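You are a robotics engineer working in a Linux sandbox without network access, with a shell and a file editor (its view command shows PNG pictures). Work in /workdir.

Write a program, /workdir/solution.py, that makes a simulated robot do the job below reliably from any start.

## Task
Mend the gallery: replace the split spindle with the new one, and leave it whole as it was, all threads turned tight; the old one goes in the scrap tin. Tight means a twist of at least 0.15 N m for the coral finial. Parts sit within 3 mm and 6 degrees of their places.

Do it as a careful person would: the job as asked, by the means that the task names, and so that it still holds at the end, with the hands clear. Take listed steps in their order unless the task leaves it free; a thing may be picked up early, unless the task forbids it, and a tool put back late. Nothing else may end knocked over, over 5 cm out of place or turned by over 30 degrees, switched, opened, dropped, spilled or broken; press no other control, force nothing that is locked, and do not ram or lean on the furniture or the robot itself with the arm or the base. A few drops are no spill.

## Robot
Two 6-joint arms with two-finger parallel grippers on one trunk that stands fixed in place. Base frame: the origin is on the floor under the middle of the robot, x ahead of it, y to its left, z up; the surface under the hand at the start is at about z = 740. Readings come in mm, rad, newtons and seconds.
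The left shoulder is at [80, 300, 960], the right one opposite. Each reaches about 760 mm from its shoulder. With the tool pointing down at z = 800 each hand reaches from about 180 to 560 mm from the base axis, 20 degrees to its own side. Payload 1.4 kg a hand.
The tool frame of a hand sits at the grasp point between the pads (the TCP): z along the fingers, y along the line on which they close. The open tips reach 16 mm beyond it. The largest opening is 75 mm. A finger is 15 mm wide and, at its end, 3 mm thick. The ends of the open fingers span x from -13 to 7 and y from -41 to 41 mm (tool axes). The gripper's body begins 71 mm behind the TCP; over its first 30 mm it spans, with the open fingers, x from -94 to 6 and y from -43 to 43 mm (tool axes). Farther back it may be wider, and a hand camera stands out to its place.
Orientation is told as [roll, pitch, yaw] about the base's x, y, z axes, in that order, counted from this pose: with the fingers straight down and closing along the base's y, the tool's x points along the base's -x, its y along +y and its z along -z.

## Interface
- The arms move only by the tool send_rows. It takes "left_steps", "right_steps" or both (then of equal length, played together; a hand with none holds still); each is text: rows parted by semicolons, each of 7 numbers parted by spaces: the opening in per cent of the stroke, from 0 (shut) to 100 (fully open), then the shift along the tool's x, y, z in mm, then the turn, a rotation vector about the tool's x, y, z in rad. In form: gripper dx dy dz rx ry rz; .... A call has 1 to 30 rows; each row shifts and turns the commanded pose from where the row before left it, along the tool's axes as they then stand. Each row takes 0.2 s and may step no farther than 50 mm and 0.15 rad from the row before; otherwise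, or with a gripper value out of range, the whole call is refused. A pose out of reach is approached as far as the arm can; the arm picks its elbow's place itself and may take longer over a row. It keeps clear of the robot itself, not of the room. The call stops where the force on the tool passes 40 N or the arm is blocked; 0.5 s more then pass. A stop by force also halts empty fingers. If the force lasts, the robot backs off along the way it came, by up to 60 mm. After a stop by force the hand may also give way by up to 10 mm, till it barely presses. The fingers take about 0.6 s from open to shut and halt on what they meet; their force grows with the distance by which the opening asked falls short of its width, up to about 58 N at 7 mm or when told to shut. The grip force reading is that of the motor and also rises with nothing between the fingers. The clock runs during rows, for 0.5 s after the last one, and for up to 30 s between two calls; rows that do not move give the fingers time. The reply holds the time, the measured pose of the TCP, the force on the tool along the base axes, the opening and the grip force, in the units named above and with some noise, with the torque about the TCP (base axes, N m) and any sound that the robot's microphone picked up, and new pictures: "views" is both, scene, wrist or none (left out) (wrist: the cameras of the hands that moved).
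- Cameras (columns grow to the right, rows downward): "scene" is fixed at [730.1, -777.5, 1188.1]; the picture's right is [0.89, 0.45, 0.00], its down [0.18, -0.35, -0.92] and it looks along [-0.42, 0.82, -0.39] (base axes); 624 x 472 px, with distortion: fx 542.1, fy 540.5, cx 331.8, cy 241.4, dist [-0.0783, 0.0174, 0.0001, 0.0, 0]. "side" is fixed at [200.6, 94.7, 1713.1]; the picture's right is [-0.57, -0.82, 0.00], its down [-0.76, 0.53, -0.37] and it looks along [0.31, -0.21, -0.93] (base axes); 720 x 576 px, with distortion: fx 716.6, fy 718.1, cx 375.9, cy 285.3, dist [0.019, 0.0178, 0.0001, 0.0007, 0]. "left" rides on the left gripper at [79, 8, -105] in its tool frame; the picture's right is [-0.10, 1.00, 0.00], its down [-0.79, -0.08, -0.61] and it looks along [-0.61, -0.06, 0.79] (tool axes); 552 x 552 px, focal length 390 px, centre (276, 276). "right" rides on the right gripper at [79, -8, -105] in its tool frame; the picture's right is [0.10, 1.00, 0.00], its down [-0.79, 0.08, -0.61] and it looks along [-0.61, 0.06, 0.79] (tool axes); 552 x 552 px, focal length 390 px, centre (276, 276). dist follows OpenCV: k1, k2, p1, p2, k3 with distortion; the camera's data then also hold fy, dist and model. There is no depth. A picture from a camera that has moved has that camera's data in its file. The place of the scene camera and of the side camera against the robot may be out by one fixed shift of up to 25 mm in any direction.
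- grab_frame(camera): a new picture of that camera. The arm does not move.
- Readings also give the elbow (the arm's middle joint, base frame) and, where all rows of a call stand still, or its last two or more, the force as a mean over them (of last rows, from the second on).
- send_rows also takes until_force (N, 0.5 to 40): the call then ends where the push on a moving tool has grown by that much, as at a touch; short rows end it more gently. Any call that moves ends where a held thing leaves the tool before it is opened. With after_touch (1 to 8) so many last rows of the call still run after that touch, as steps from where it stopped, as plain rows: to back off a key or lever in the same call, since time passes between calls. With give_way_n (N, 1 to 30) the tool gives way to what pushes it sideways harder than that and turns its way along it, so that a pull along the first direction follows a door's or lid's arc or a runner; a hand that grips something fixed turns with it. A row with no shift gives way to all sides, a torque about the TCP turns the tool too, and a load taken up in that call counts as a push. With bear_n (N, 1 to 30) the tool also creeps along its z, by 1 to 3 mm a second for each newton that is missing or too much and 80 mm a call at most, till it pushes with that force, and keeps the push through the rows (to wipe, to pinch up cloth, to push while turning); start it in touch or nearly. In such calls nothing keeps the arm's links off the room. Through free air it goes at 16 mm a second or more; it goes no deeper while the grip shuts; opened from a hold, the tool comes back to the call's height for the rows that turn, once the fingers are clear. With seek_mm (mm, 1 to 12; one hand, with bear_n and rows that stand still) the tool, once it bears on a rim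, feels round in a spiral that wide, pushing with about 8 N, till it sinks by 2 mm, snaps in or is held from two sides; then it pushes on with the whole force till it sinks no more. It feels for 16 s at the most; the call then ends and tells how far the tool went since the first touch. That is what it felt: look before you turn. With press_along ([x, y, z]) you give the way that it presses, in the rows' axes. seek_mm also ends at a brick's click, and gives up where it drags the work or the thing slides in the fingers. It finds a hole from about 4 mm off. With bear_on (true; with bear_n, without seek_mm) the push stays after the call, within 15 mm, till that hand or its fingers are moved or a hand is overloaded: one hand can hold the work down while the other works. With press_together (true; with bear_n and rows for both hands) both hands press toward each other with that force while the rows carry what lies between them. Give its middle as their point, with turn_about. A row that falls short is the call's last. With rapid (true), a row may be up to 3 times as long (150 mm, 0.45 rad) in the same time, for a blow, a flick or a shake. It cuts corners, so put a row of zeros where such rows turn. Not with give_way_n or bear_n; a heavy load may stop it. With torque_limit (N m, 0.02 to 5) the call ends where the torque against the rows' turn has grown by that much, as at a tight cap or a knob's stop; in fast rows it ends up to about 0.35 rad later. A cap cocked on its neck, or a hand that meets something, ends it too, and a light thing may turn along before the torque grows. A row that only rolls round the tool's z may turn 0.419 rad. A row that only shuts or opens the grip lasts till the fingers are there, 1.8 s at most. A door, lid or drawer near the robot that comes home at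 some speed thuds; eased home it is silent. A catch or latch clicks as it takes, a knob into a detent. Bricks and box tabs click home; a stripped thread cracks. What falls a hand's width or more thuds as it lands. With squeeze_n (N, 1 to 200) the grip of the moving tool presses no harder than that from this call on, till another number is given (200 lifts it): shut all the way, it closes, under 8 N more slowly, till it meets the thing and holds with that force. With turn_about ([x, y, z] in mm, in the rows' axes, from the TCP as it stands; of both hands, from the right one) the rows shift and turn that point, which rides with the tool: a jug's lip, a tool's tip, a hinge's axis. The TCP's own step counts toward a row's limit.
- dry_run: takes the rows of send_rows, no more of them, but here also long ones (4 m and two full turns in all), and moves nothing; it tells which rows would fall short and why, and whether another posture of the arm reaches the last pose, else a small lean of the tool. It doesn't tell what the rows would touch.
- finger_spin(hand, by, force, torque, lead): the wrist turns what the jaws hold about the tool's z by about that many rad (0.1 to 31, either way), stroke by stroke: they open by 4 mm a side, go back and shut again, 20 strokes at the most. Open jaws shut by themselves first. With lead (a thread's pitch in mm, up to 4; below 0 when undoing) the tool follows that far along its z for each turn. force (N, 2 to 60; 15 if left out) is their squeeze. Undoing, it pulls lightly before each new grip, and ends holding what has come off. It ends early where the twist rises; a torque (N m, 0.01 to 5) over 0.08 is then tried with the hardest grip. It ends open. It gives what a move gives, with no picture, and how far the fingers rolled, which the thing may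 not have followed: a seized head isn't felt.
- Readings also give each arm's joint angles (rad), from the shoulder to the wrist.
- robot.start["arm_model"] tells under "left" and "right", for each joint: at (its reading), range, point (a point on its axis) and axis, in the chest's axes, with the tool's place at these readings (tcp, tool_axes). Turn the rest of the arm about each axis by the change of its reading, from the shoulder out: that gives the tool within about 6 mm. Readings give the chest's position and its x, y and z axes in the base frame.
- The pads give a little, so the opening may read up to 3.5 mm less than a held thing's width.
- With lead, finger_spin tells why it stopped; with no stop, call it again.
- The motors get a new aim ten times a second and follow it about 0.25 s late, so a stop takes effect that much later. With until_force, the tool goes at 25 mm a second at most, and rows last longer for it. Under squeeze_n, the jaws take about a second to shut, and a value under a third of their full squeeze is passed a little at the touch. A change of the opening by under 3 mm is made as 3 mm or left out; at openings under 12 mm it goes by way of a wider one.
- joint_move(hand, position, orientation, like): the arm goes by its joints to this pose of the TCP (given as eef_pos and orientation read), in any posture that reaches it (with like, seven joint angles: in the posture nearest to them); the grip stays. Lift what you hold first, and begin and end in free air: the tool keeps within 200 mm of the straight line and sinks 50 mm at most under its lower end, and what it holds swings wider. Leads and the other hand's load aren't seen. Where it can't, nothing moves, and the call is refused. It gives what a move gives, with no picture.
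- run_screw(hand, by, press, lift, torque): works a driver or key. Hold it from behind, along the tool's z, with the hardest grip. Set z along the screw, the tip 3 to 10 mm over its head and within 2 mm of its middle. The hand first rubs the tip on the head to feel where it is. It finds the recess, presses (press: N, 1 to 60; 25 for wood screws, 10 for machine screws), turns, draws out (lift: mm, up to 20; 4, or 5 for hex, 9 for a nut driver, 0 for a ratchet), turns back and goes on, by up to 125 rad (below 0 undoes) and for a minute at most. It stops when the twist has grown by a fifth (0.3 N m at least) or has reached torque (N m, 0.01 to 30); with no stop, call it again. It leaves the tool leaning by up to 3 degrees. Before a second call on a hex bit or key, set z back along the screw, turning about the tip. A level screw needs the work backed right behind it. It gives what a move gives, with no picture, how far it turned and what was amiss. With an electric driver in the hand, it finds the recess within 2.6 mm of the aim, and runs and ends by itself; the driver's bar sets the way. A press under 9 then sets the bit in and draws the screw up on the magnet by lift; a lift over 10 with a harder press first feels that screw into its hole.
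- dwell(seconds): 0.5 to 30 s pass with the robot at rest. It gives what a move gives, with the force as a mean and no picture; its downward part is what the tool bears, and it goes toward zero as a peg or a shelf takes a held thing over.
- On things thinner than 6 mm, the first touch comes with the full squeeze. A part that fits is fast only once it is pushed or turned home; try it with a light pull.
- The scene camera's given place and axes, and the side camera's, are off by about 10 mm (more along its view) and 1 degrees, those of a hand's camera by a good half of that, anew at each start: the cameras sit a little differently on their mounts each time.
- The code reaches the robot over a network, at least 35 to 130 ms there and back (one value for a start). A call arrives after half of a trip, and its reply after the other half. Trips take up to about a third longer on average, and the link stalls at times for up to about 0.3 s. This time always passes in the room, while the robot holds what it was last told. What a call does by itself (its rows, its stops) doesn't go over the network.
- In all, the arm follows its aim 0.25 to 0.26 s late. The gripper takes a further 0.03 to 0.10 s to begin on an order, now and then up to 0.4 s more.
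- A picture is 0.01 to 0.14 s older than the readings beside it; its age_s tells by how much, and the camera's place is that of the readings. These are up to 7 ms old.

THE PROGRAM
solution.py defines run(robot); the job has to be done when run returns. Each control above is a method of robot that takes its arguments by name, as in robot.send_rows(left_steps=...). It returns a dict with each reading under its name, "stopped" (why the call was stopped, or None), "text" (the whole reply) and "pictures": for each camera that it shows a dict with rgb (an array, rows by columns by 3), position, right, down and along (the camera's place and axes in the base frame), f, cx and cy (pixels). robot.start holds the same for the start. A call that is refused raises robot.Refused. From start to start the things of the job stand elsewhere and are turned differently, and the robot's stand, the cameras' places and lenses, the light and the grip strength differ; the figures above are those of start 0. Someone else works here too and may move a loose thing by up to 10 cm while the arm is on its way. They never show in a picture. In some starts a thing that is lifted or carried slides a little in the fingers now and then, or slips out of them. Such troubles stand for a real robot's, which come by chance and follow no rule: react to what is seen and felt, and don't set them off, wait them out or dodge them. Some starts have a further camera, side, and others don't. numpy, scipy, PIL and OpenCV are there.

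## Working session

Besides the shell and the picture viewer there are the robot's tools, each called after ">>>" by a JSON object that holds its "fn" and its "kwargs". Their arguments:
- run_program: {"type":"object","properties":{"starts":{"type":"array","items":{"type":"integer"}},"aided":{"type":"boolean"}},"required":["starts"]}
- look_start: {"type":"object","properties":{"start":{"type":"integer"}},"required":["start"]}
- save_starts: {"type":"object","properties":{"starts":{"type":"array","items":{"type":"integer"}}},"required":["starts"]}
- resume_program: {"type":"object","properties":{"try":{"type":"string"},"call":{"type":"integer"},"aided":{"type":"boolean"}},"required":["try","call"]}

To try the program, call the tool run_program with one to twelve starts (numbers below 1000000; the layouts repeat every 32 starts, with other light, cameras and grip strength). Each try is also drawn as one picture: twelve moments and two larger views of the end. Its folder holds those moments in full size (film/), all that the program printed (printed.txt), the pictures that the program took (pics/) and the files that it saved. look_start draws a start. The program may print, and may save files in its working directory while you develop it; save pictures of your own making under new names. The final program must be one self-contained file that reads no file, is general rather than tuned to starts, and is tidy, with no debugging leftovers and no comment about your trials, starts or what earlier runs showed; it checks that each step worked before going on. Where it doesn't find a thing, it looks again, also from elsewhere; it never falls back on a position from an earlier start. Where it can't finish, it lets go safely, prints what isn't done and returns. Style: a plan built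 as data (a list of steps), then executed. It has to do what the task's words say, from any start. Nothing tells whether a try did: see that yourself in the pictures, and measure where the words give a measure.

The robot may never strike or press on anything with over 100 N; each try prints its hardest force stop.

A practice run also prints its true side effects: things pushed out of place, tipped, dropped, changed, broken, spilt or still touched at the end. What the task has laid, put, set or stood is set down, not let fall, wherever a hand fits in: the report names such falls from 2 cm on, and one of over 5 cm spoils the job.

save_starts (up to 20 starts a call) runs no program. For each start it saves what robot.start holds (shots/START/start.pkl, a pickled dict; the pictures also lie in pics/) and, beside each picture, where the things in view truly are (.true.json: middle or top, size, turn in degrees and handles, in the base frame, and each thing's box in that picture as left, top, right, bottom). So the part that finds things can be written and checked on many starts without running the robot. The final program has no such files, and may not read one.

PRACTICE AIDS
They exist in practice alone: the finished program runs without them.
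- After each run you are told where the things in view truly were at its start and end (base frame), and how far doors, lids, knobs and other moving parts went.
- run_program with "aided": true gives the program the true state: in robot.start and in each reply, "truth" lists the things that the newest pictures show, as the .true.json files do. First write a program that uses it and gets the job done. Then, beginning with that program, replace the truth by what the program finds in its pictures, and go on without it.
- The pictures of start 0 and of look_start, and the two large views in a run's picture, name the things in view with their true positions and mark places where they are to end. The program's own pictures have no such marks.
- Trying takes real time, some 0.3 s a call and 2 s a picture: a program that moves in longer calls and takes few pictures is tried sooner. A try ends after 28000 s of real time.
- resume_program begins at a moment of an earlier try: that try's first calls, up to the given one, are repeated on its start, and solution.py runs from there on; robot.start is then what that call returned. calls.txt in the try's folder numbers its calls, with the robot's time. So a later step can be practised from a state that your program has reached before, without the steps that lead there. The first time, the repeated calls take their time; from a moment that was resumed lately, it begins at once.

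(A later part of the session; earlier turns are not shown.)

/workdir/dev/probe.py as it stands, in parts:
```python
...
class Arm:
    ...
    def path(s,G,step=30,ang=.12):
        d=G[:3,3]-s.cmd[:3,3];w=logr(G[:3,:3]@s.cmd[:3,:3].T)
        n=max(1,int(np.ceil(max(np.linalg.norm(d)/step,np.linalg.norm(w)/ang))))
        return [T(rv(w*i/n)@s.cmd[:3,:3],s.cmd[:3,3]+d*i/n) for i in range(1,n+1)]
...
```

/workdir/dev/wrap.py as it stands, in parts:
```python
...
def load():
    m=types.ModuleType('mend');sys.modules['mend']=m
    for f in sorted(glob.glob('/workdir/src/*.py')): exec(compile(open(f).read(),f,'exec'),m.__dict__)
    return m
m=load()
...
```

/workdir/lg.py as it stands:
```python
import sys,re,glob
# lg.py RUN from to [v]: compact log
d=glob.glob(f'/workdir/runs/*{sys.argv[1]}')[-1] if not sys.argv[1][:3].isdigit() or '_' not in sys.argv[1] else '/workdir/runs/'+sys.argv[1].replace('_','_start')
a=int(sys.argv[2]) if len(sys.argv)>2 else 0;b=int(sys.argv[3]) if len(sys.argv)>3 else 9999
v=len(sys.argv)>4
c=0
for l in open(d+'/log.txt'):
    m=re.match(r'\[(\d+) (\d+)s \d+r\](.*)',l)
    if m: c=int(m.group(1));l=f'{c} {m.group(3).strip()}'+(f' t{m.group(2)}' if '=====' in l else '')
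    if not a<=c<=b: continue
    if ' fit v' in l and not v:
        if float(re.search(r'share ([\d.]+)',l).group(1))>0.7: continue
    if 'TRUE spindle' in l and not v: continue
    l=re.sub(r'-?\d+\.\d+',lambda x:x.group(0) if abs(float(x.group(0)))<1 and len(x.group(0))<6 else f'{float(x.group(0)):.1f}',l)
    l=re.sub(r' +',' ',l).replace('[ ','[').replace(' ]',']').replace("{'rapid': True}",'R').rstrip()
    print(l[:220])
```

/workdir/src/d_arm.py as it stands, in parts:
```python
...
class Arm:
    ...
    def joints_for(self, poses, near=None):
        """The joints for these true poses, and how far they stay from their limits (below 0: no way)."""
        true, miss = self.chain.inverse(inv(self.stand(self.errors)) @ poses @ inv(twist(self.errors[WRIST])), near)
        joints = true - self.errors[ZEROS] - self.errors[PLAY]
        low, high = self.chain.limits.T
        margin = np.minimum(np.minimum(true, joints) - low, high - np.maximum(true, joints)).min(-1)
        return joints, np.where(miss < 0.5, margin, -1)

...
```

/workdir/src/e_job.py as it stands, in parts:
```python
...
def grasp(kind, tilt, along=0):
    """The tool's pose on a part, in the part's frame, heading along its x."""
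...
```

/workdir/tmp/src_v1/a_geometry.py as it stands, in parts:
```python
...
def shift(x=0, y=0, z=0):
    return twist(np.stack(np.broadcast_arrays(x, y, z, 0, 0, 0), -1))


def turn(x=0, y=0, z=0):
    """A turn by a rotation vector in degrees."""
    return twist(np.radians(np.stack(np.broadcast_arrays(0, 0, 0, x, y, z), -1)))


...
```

```bash
cd /workdir && cat dev/plot.py; python3 - <<'E'
import re,numpy as np,cv2
W,H=210,190
img=np.full((4*H,8*W,3),255,np.uint8)
for r,s in enumerate((100,132,164,97)):
    for c,l in enumerate([l for l in open(f'runs/016_start{s}/log.txt') if 'BURST' in l]):
        tag=l.split('BURST')[1].split('[[')[0];d=eval('[['+l.split('[[')[1].replace(']] [',']],['))
        o=np.array([c*W+10,r*H+H//2])
        for z in range(-6,7,2): cv2.line(img,tuple(o+[0,-z*14]),tuple(o+[W-20,-z*14]),(200,200,200) if z else (0,0,0))
        for v,col in zip(d[0]+[d[1]],[(0,0,255),(0,160,0),(255,0,0),(150,150,150)]):
            cv2.polylines(img,[np.int32([o+[i*23,-np.nan_to_num(x)*14] for i,x in enumerate(v)])],0,col,2)
        cv2.putText(img,f'{s}{tag}',(c*W+5,r*H+12),0,.42,(0,0,0))
cv2.imwrite('tmp/pm.png',img)
E
sed -n 12,22p runs/016_start100/calls.txt | tr '\n' ' ';  sed -n 12,22p runs/016_start132/calls.txt| tr '\n' ' '; sed -n 12,22p runs/016_start164/calls.txt| tr '\n' ' '
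```

```text
import numpy as np,cv2
COL=[(200,0,0),(0,140,0),(0,0,220),(200,0,200),(0,150,200),(120,120,0),(0,0,0),(120,120,120)]
def plot(panels,labels=None,W=1400,H=170,grid=None,out='/workdir/tmp/pm.png'):
    """panels: list of list of y or (x,y)"""
    ims=[]
    for P in panels:
        P=[p if isinstance(p,tuple) else (np.arange(len(p)),np.array(p)) for p in P]
        X=np.concatenate([p[0] for p in P]);Y=np.concatenate([p[1] for p in P]);lo,hi=Y.min(),Y.max()+1e-9
        im=np.full((H,W,3),255,np.uint8)
        fx=lambda x:50+(x-X.min())/(np.ptp(X)+1e-9)*(W-60);fy=lambda y:H-6-(y-lo)/(hi-lo)*(H-12)
        g=grid or min(s*10.**e for s in(1,2,5) for e in range(-4,4) if s*10.**e>(hi-lo)/8)
        for y in np.arange(np.ceil(lo/g),hi/g)*g:
            cv2.line(im,(50,int(fy(y))),(W,int(fy(y))),(210,210,210) if abs(y)>1e-9 else (0,0,0));cv2.putText(im,f'{y:.3g}',(2,int(fy(y))+4),0,.4,(0,0,0))
        for k,(x,y) in enumerate(P):
            pts=np.c_[fx(x),fy(y)].astype(int);cv2.polylines(im,[pts],False,COL[k%8],1,cv2.LINE_AA)
            for p in pts: cv2.circle(im,tuple(p),2,COL[k%8],-1)
        ims.append(im)
    if labels:
        t=np.full((W,70,3),255,np.uint8)
        for i,l in enumerate(labels): cv2.putText(t,str(l),(0,int(fx(i))+4),0,.38,(0,0,0))
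        ims.append(np.rot90(t))
    cv2.imwrite(out,np.vstack(ims))
12 39.1 s grab_frame 13 39.9 s grab_frame 14 40.5 s grab_frame 15 40.8 s grab_frame 16 41.3 s grab_frame 17 41.5 s grab_frame 18 41.8 s grab_frame 19 42.1 s grab_frame 20 42.4 s grab_frame 21 44.5 s send_rows 22 44.6 s grab_frame 12 34.2 s grab_frame 13 34.7 s grab_frame 14 35.0 s grab_frame 15 35.3 s grab_frame 16 35.6 s grab_frame 17 36.0 s grab_frame 18 36.2 s grab_frame 19 36.5 s grab_frame 20 36.8 s grab_frame 21 39.1 s send_rows 22 39.2 s grab_frame 12 41.9 s grab_frame 13 42.5 s grab_frame 14 42.8 s grab_frame 15 43.0 s grab_frame 16 43.3 s grab_frame 17 43.6 s grab_frame 18 44.0 s grab_frame 19 44.3 s grab_frame 20 44.6 s grab_frame 21 46.9 s send_rows 22 47.0 s grab_frame Traceback (most recent call last):
  File "<stdin>", line 6, in <module>
  File "<string>", line 1, in <module>
NameError: name 'nan' is not defined
```

View /workdir/tmp/pm.png

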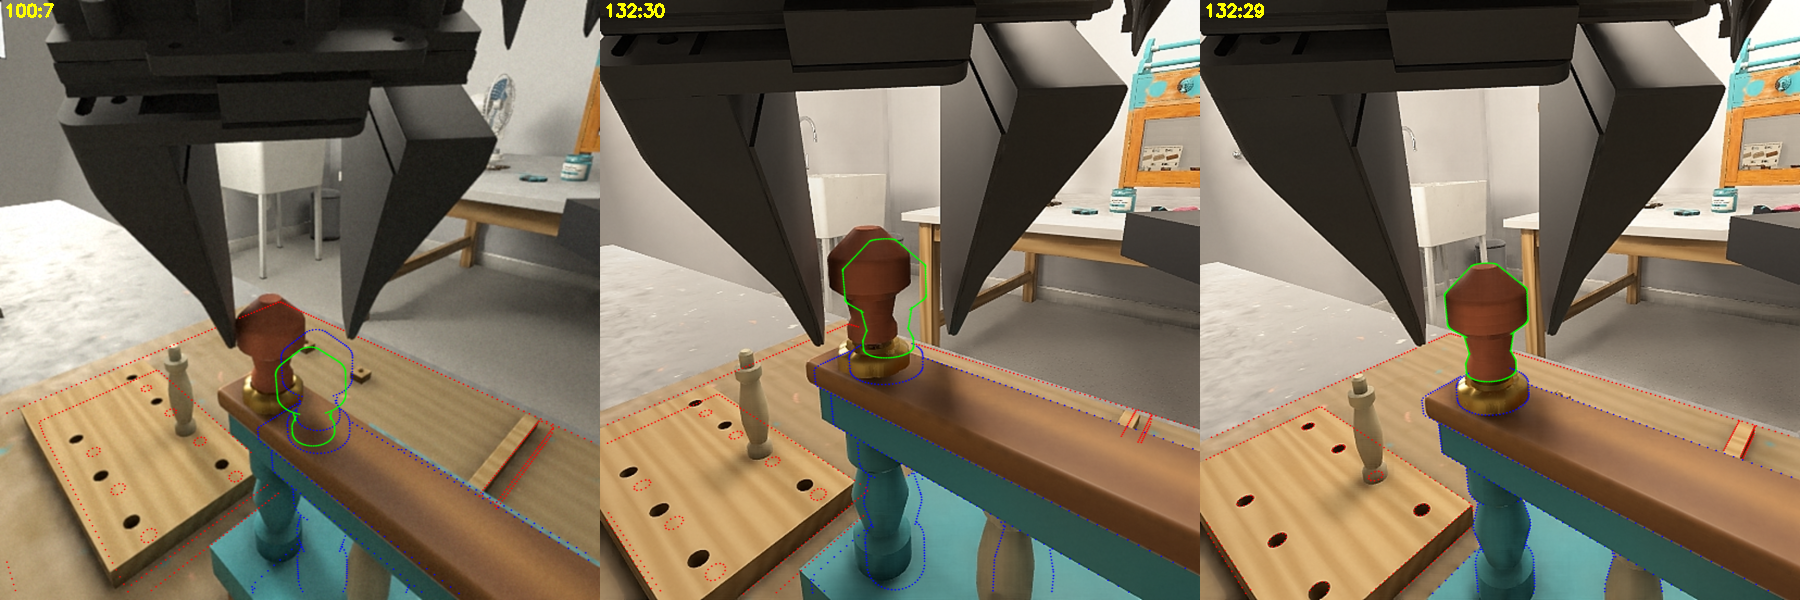

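```bash
cd /workdir && cat > dev/burst.py <<'E'
import re,numpy as np,cv2,sys,glob
nan=np.nan
W,H=210,190
D=sorted(glob.glob(f'runs/{sys.argv[1]}_*'))
img=np.full((len(D)*H,8*W,3),255,np.uint8)
for r,s in enumerate(D):
    for c,l in enumerate([l for l in open(s+'/log.txt') if 'BURST' in l]):
        tag=l.split('BURST')[1].split('[[')[0];d=eval('[['+l.split('[[')[1].replace(']] [',']],['))
        o=np.array([c*W+10,r*H+H//2])
        for z in range(-6,7,2): cv2.line(img,tuple(o+[0,-z*14]),tuple(o+[W-20,-z*14]),(200,200,200) if z else (0,0,0))
        for v,col in zip(d[0]+[d[1]],[(0,0,255),(0,160,0),(255,0,0),(150,150,150)]):
            cv2.polylines(img,[np.int32([o+[i*23,-np.nan_to_num(x,nan=6.5)*14] for i,x in enumerate(v)])],0,col,2)
        cv2.putText(img,f'{s[14:]}{tag}',(c*W+5,r*H+12),0,.42,(0,0,0))
cv2.imwrite('tmp/pm.png',img)
E
python3 dev/burst.py 016
```

```text
(no output)
```

View /workdir/tmp/pm.png

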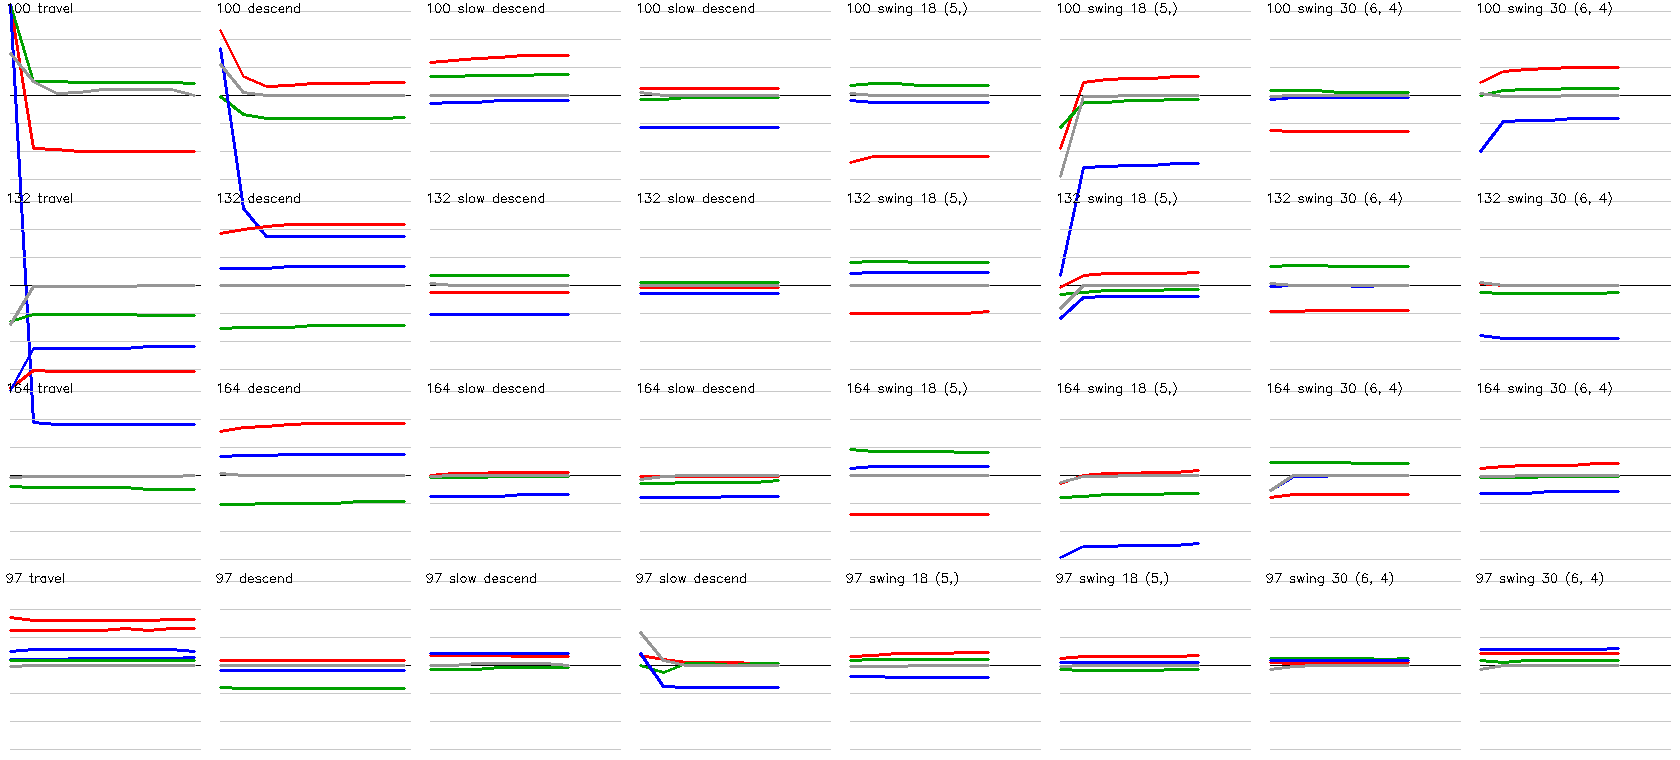

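```bash
cd /workdir && python3 lg.py 016_100 9 24 v | grep -v "wood" | cut -c1-230; python3 lg.py 016_164 9 13 v | cut -c1-200;python3 lg.py 016_132 9 13 v | cut -c1-200
```

```text
9 fit v6 teal 18 share 0.89 n 535 off [-11.2 18.1 -12.2 -0.09 -4.3 -0.38]
9 ===== end real 35 cpu 4 t26
9 turning left 30.0 -38.8 63.2
10 r travel<use 20 pad [235.2 -473.3 295.7] err [-2.4 0.09 -1.2] F [0.7 -1.5 -0.6] [0.02 0. -0.03] op 75.0 0.0
11 l travel<run 23 pad [145.5 4.7 169.4] err [7.0 5.1 -15.4] F [-1.1 1.3 -0.8] [-0.08 -0.09 0.] op 39.1 0.1
12 fit v7 teal 18 share 0.24 n 421 off [-1.8 -4.0 -2.1 0.46 -0.14 0.94]
13 fit v8 teal 18 share 0.89 n 434 off [-4.9 7.5 1.1 0.8 -0.05 -0.39]
14 fit v9 teal 18 share 0.88 n 450 off [0.1 -0.57 0.91 0.26 0.05 -0.18]
15 fit v10 teal 18 share 0.87 n 450 off [-0.37 -0.25 0.22 0.09 -0.08 -0.08]
16 fit v11 teal 18 share 0.88 n 450 off [-0.43 -0.28 0.29 0.08 -0.08 -0.07]
17 fit v12 teal 18 share 0.88 n 450 off [-0.31 -0.34 0.29 0.1 -0.07 -0.06]
18 fit v13 teal 18 share 0.88 n 450 off [-0.33 -0.36 0.35 0.08 -0.06 -0.07]
19 fit v14 teal 18 share 0.87 n 450 off [-0.3 -0.37 0.32 0.1 -0.07 -0.04]
20 fit v15 teal 18 share 0.89 n 450 off [-0.08 -0.52 0.51 0.14 -0.05 -0.09]
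20 BURST travel [[nan, -3.8, -3.9, -4.0, -4.0, -4.0, -4.0, -4.0, -4.0], [nan, 1.0, 1.0, 0.9, 0.9, 0.9, 0.9, 0.9, 0.8], [nan, -23.4, -23.5, -23.5, -23.5, -23.5, -23.5, -23.5, -23.5]] [3.0, 1.0, 0.1, 0.2, 0.4, 0.4, 0.4, 0.
21 l run<run 7 pad [138.0 -0.13 144.7] err [-1.9 -0.1 -6.7] F [0.8 0. 0.6] [0. 0. 0.02] op 39.1 0.1
22 fit v16 teal 18 share 0.88 n 461 off [7.6 -3.3 6.0 0.91 0.6 -0.69]
23 fit v17 teal 18 share 0.90 n 527 off [-5.7 1.9 -6.5 -1.3 -0.98 0.74]
24 fit v18 teal 18 share 0.89 n 536 off [-1.2 0.1 -1.2 -0.47 -0.33 0.17]
9 fit v6 teal 18 share 0.91 n 517 off [-10.8 30.7 -19.9 0.04 -3.7 0.75]
9 fit v6 wood 11 share 0.90 n 462 off [-4.0 1.9 -1.9 -0.08 0.61 0.46]
9 ===== end real 39 cpu 4 t29
9 turning left 30.0 -38.8 63.2
10 r travel<use 22 pad [233.0 -477.7 306.9] err [-0.08 0.3 -0.46] F [-0.5 -0.8 0.1] [-0.02 -0.01 0.] op 75.0 0.0
11 l travel<run 24 pad [137.7 1.7 177.3] err [1.9 3.1 -2.5] F [-0.8 0.5 -0.4] [-0.02 -0.03 0.02] op 39.1 0.1
12 fit v7 teal 18 share 0.92 n 453 off [-6.8 6.0 -0.39 0.15 -0.54 -0.06]
12 fit v7 wood 11 share 0.91 n 528 off [-0.64 0.62 0.1 0.2 0.15 0.14]
13 fit v8 teal 18 share 0.90 n 464 off [-0.46 0.07 0.11 0.07 -0.01 -0.06]
13 fit v8 wood 11 share 0.91 n 528 off [-0.14 0.3 -0.2 0.06 0.05 0.1]
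9 fit v6 teal 18 share 0.75 n 588 off [-3.5 -6.0 -19.8 0.53 -3.6 1.1]
9 fit v6 wood 11 share 0.41 n 452 off [0.54 -1.8 0.46 -0.2 -0.26 0.16]
9 ===== end real 31 cpu 4 t23
9 turning left 30.0 -38.3 63.7
10 r travel<use 16 pad [223.0 -474.2 308.9] err [-1.4 0.27 -1.3] F [0.1 -0.1 0.3] [-0.03 -0.02 0.] op 74.9 0.1
11 l travel<run 19 pad [140.1 -0.37 184.5] err [0.06 -0.39 -3.] F [-2.4 1.1 -1.2] [-0.01 -0.03 0.02] op 38.9 0.0
12 fit v7 teal 18 share 0.90 n 391 off [-5.4 5.1 -0.21 0.11 -0.64 -0.06]
12 fit v7 wood 11 share 0.94 n 443 off [-0.49 0.41 0.29 0.18 0.08 0.16]
13 fit v8 teal 18 share 0.89 n 389 off [-0.37 0.06 0.68 0.16 0.03 -0.12]
13 fit v8 wood 11 share 0.94 n 441 off [-0.19 0.33 0.14 0.11 0.07 0.13]
```

```bash
cd /workdir && cat > dev/t20.py <<'E'
import sys,json;sys.path.insert(0,'/workdir/dev')
from wrap import *
for d,name in (('014_start100','right finial'),('014_start97','right finial'),('014_start96','left finial')):
    i,job=pickle.load(open(f'/workdir/runs/{d}/ck9.pkl','rb'))
    f=job.parts[name]
    for a in job.arms:
        away=f.home[:3,3]-a.shoulder
        if m.norm(away[:2])>560: continue
        print(d,a.side,'dist',m.norm(away[:2]),'limits',a.chain.limits[2],'bearing',np.degrees(np.arctan2(away[1],away[0])))
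        hs=np.arange(-90,91,15)
        for tilt in (15,25,30,40,50):
            P=f.home@m.turn(z=np.degrees(np.arctan2(away[1],away[0]))+hs)@m.grasp(m.FINIAL,tilt)
            j,mg=a.joints_for(P);j2,mg2=a.joints_for(m.shift(z=26)@P)
            print(tilt,np.where(mg>0,j[:,2]-a.chain.limits[2,0]+.2,0),'hover',np.where(mg2>0,j2[:,2]-a.chain.limits[2,0]+.2,0)[::3])
E
python3 dev/t20.py; cat dev/t15.py dev/mock.py
```

```text
014_start100 left dist 519.4404201330693 limits [0.44 3.05] bearing 21.232587907508208
15 [0. 0. 0. 0. 0. 0. 0. 0. 0. 0. 0. 0. 0.] hover [0. 0. 0. 0. 0.]
25 [0.   0.   0.25 0.5  0.62 0.68 0.68 0.63 0.52 0.29 0.   0.   0.  ] hover [0.   0.3  0.54 0.   0.  ]
30 [0.   0.   0.5  0.72 0.84 0.89 0.9  0.85 0.73 0.54 0.   0.   0.  ] hover [0.   0.59 0.8  0.36 0.  ]
40 [0.   0.36 0.79 1.02 1.16 1.22 1.23 1.17 1.05 0.84 0.47 0.   0.  ] hover [0.   0.94 1.15 0.74 0.  ]
50 [0.   0.56 1.01 1.26 1.41 1.48 1.49 1.43 1.29 1.06 0.66 0.   0.  ] hover [0.   1.19 1.43 0.98 0.  ]
014_start97 right dist 527.1600210861448 limits [0.44 3.05] bearing 80.258323245698
15 [0. 0. 0. 0. 0. 0. 0. 0. 0. 0. 0. 0. 0.] hover [0. 0. 0. 0. 0.]
25 [0. 0. 0. 0. 0. 0. 0. 0. 0. 0. 0. 0. 0.] hover [0. 0. 0. 0. 0.]
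30 [0.   0.   0.   0.   0.   0.37 0.47 0.46 0.34 0.   0.   0.   0.  ] hover [0.   0.   0.25 0.   0.  ]
40 [0.   0.   0.   0.35 0.71 0.88 0.95 0.95 0.86 0.68 0.23 0.   0.  ] hover [0.   0.   0.86 0.55 0.  ]
50 [0.   0.   0.   0.73 1.03 1.19 1.26 1.26 1.17 1.   0.66 0.   0.  ] hover [0.   0.63 1.2  0.92 0.  ]
014_start97 left dist 470.1172188176414 limits [0.44 3.05] bearing 22.290576004944292
15 [0.35 0.44 0.51 0.57 0.6  0.62 0.62 0.6  0.57 0.51 0.44 0.35 0.  ] hover [0.   0.39 0.46 0.31 0.  ]
25 [0.38 0.63 0.79 0.91 0.98 1.02 1.03 1.   0.93 0.83 0.68 0.46 0.  ] hover [0.   0.8  0.93 0.71 0.  ]
30 [0.38 0.7  0.9  1.04 1.13 1.18 1.18 1.15 1.07 0.95 0.77 0.5  0.  ] hover [0.   0.95 1.1  0.85 0.  ]
40 [0.   0.81 1.08 1.27 1.39 1.45 1.46 1.42 1.32 1.16 0.92 0.56 0.  ] hover [0.   1.19 1.39 1.08 0.  ]
50 [0.   0.9  1.24 1.47 1.61 1.68 1.69 1.64 1.53 1.34 1.04 0.58 0.  ] hover [0.   1.4  1.63 1.27 0.  ]
014_start96 right dist 516.2886886229447 limits [0.44 3.05] bearing 121.54425066274634
15 [0. 0. 0. 0. 0. 0. 0. 0. 0. 0. 0. 0. 0.] hover [0. 0. 0. 0. 0.]
25 [0.   0.   0.   0.49 0.63 0.71 0.73 0.7  0.63 0.48 0.   0.   0.  ] hover [0.   0.29 0.6  0.27 0.  ]
30 [0.   0.   0.44 0.69 0.83 0.91 0.94 0.91 0.83 0.68 0.43 0.   0.  ] hover [0.   0.56 0.84 0.55 0.  ]
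40 [0.   0.   0.7  0.98 1.14 1.23 1.26 1.23 1.14 0.98 0.71 0.   0.  ] hover [0.   0.89 1.19 0.89 0.  ]
50 [0.   0.26 0.89 1.2  1.38 1.48 1.52 1.49 1.39 1.2  0.9  0.29 0.  ] hover [0.   1.13 1.46 1.13 0.  ]
014_start96 left dist 549.9400058188165 limits [0.44 3.05] bearing 53.138437194918076
15 [0. 0. 0. 0. 0. 0. 0. 0. 0. 0. 0. 0. 0.] hover [0. 0. 0. 0. 0.]
25 [0.   0.   0.   0.   0.   0.36 0.41 0.37 0.2  0.   0.   0.   0.  ] hover [0. 0. 0. 0. 0.]
30 [0.   0.   0.   0.29 0.56 0.68 0.72 0.69 0.58 0.35 0.   0.   0.  ] hover [0.   0.   0.59 0.   0.  ]
40 [0.   0.   0.28 0.74 0.95 1.06 1.1  1.07 0.97 0.78 0.41 0.   0.  ] hover [0.   0.62 1.02 0.68 0.  ]
50 [0.   0.   0.6  1.01 1.22 1.34 1.38 1.35 1.25 1.06 0.71 0.   0.  ] hover [0.   0.93 1.32 0.98 0.  ]
from mock import *
def look(s,view=None,breadth=1):
    if not hasattr(s,'view'): s.view=m.View(s.robot.start['pictures'][s.side])
    S.pic+=1;return True
m.Arm.look=look;m.Arm.picture=lambda s:None;m.Arm.look_at_load=lambda s,w=None:True;m.Arm.grips=lambda s,p:True
def sight(s,part,pose,cov,breadth=1):
    f=m.Fit(pose,None,None,[1]*99)
    if part.name=='new spindle' and pose[0,3]>200 and m.norm(pose[:2,3]-(265,-20))>9: f.share=0
    return f
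m.Arm.sight=sight
m.Turning.comes_up=lambda s:s.height>5.6
tk=m.Arm.take_up;pd=m.Arm.put_down
def ht(a):
    P=a.pose;y=P[:3,1];h=np.degrees(np.arctan2(-y[0],y[1]));return f"{h:.0f}/{np.degrees(np.arcsin(-P[2,0])):.0f}/{a.joints_for(P)[1]:.1f}"
def t(s,p,q): out.append(f'{p.name.replace(" ","")[:6]}:{s.side[0]} {ht(s)}');tk(s,p,q)
def d(s,q): out.append('>'+ht(s)+'@%.0f,%.0f |'%tuple(q[:2,3]));pd(s,q)
m.Arm.take_up=t;m.Arm.put_down=d
def fs(s):
    next(s.views_of([(x,0,68) for x in m.SOCKETS]));s.scene.add('split spindle',m.SPLIT_SPINDLE,s.parts.pop('spindle at -45').home)
m.Job.find_split_spindle=fs
m.log=lambda *a: a[0]=='  turning' and out.append('T%s %.0f %.0f..%.0f'%(a[1][0],*a[2:]))
for s in eval(sys.argv[1]):
    out=[];S.pic=0;x,y,h=LAY[s];m.Job.guess_gallery=lambda self,v:m.shift(x,y,752)@m.turn(z=h)
    r=Fake(pickle.load(open(f'/workdir/shots/{s}/start.pkl','rb')));t0=time.time();j=m.Job(r)
    try:
        for a,*dd in m.PLAN: getattr(j,a)(*dd)
    except m.Trouble as e: print('  TROUBLE',a,dd,e,[x.name for x in traceback.extract_tb(e.__traceback__)])
    print(s,LAY[s],f"sim {r.r['time']:.0f} pics {S.pic} cpu {time.time()-t0:.0f}",*out[:int(sys.argv[2])])
import sys;sys.path.insert(0,'/workdir/dev')
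from wrap import *
LAY={0:(508,-160,-90),23:(508,-210,-90),2:(458,-160,-90),19:(458,-210,-90),8:(458,-110,-90),13:(458,-60,-90),3:(408,-10,-90),6:(408,-60,-90),7:(408,-110,-90),1:(402,175,-45),4:(437,140,-45)}
def mk(s):
    j=m.Job(types.SimpleNamespace(start=pickle.load(open(f'/workdir/shots/{s}/start.pkl','rb'))))
    x,y,h=LAY[s]
    for a in j.arms: a.base=m.inv(m.shift(x,y,752)@m.turn(z=h))
    return j
import wrap
class Fake:
    """ideal kinematic robot, no physics"""
    Refused=ValueError
    def __init__(s,st):
        s.start=st;s.r={k:v for k,v in st.items() if k!='pictures'};s.ch={h:m.Chain(st,h) for h in('left','right')}
        s.P={h:m.twist(np.r_[st[h+'_eef_pos'],m.Rotation.from_euler('xyz',st[h+'_orientation']).as_rotvec()])@m.DOWN for h in s.ch}
    def send_rows(s,rapid=False,**k):
        s.r=dict(s.r);s.r['text']=''
        for h in s.ch:
            if h+'_steps' in k:
                R=np.array([r.split() for r in k[h+'_steps'].split(';')],float);f=3 if rapid else 1
                assert len(R)<=30 and m.norm(R[:,1:4],axis=1).max()<=50*f and m.norm(R[:,4:],axis=1).max()<=.15*f and 0<=R[:,0].min() and R[:,0].max()<=100,R
                Ps=[]
                for r in R: s.P[h]=s.P[h]@m.twist(r[1:]);Ps.append(s.P[h])
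                miss=s.ch[h].inverse(np.array(Ps))[1].max()
                if miss>1: print('   REACH',round(miss),[x.name for x in traceback.extract_stack()[-7:-3]])
                s.r['time']+=.6+.2*len(R);s.r[h+'_eef_pos']=s.P[h][:3,3];s.r[h+'_orientation']=m.Rotation.from_matrix((s.P[h]@m.DOWN)[:3,:3]).as_euler('xyz');s.r[h+'_opening']=R[-1,0]*.75+3.5*(R[-1,0]<35)
        return s.r
    def grab_frame(s,camera): return dict(pictures=s.start['pictures'],text='',stopped=None)
```

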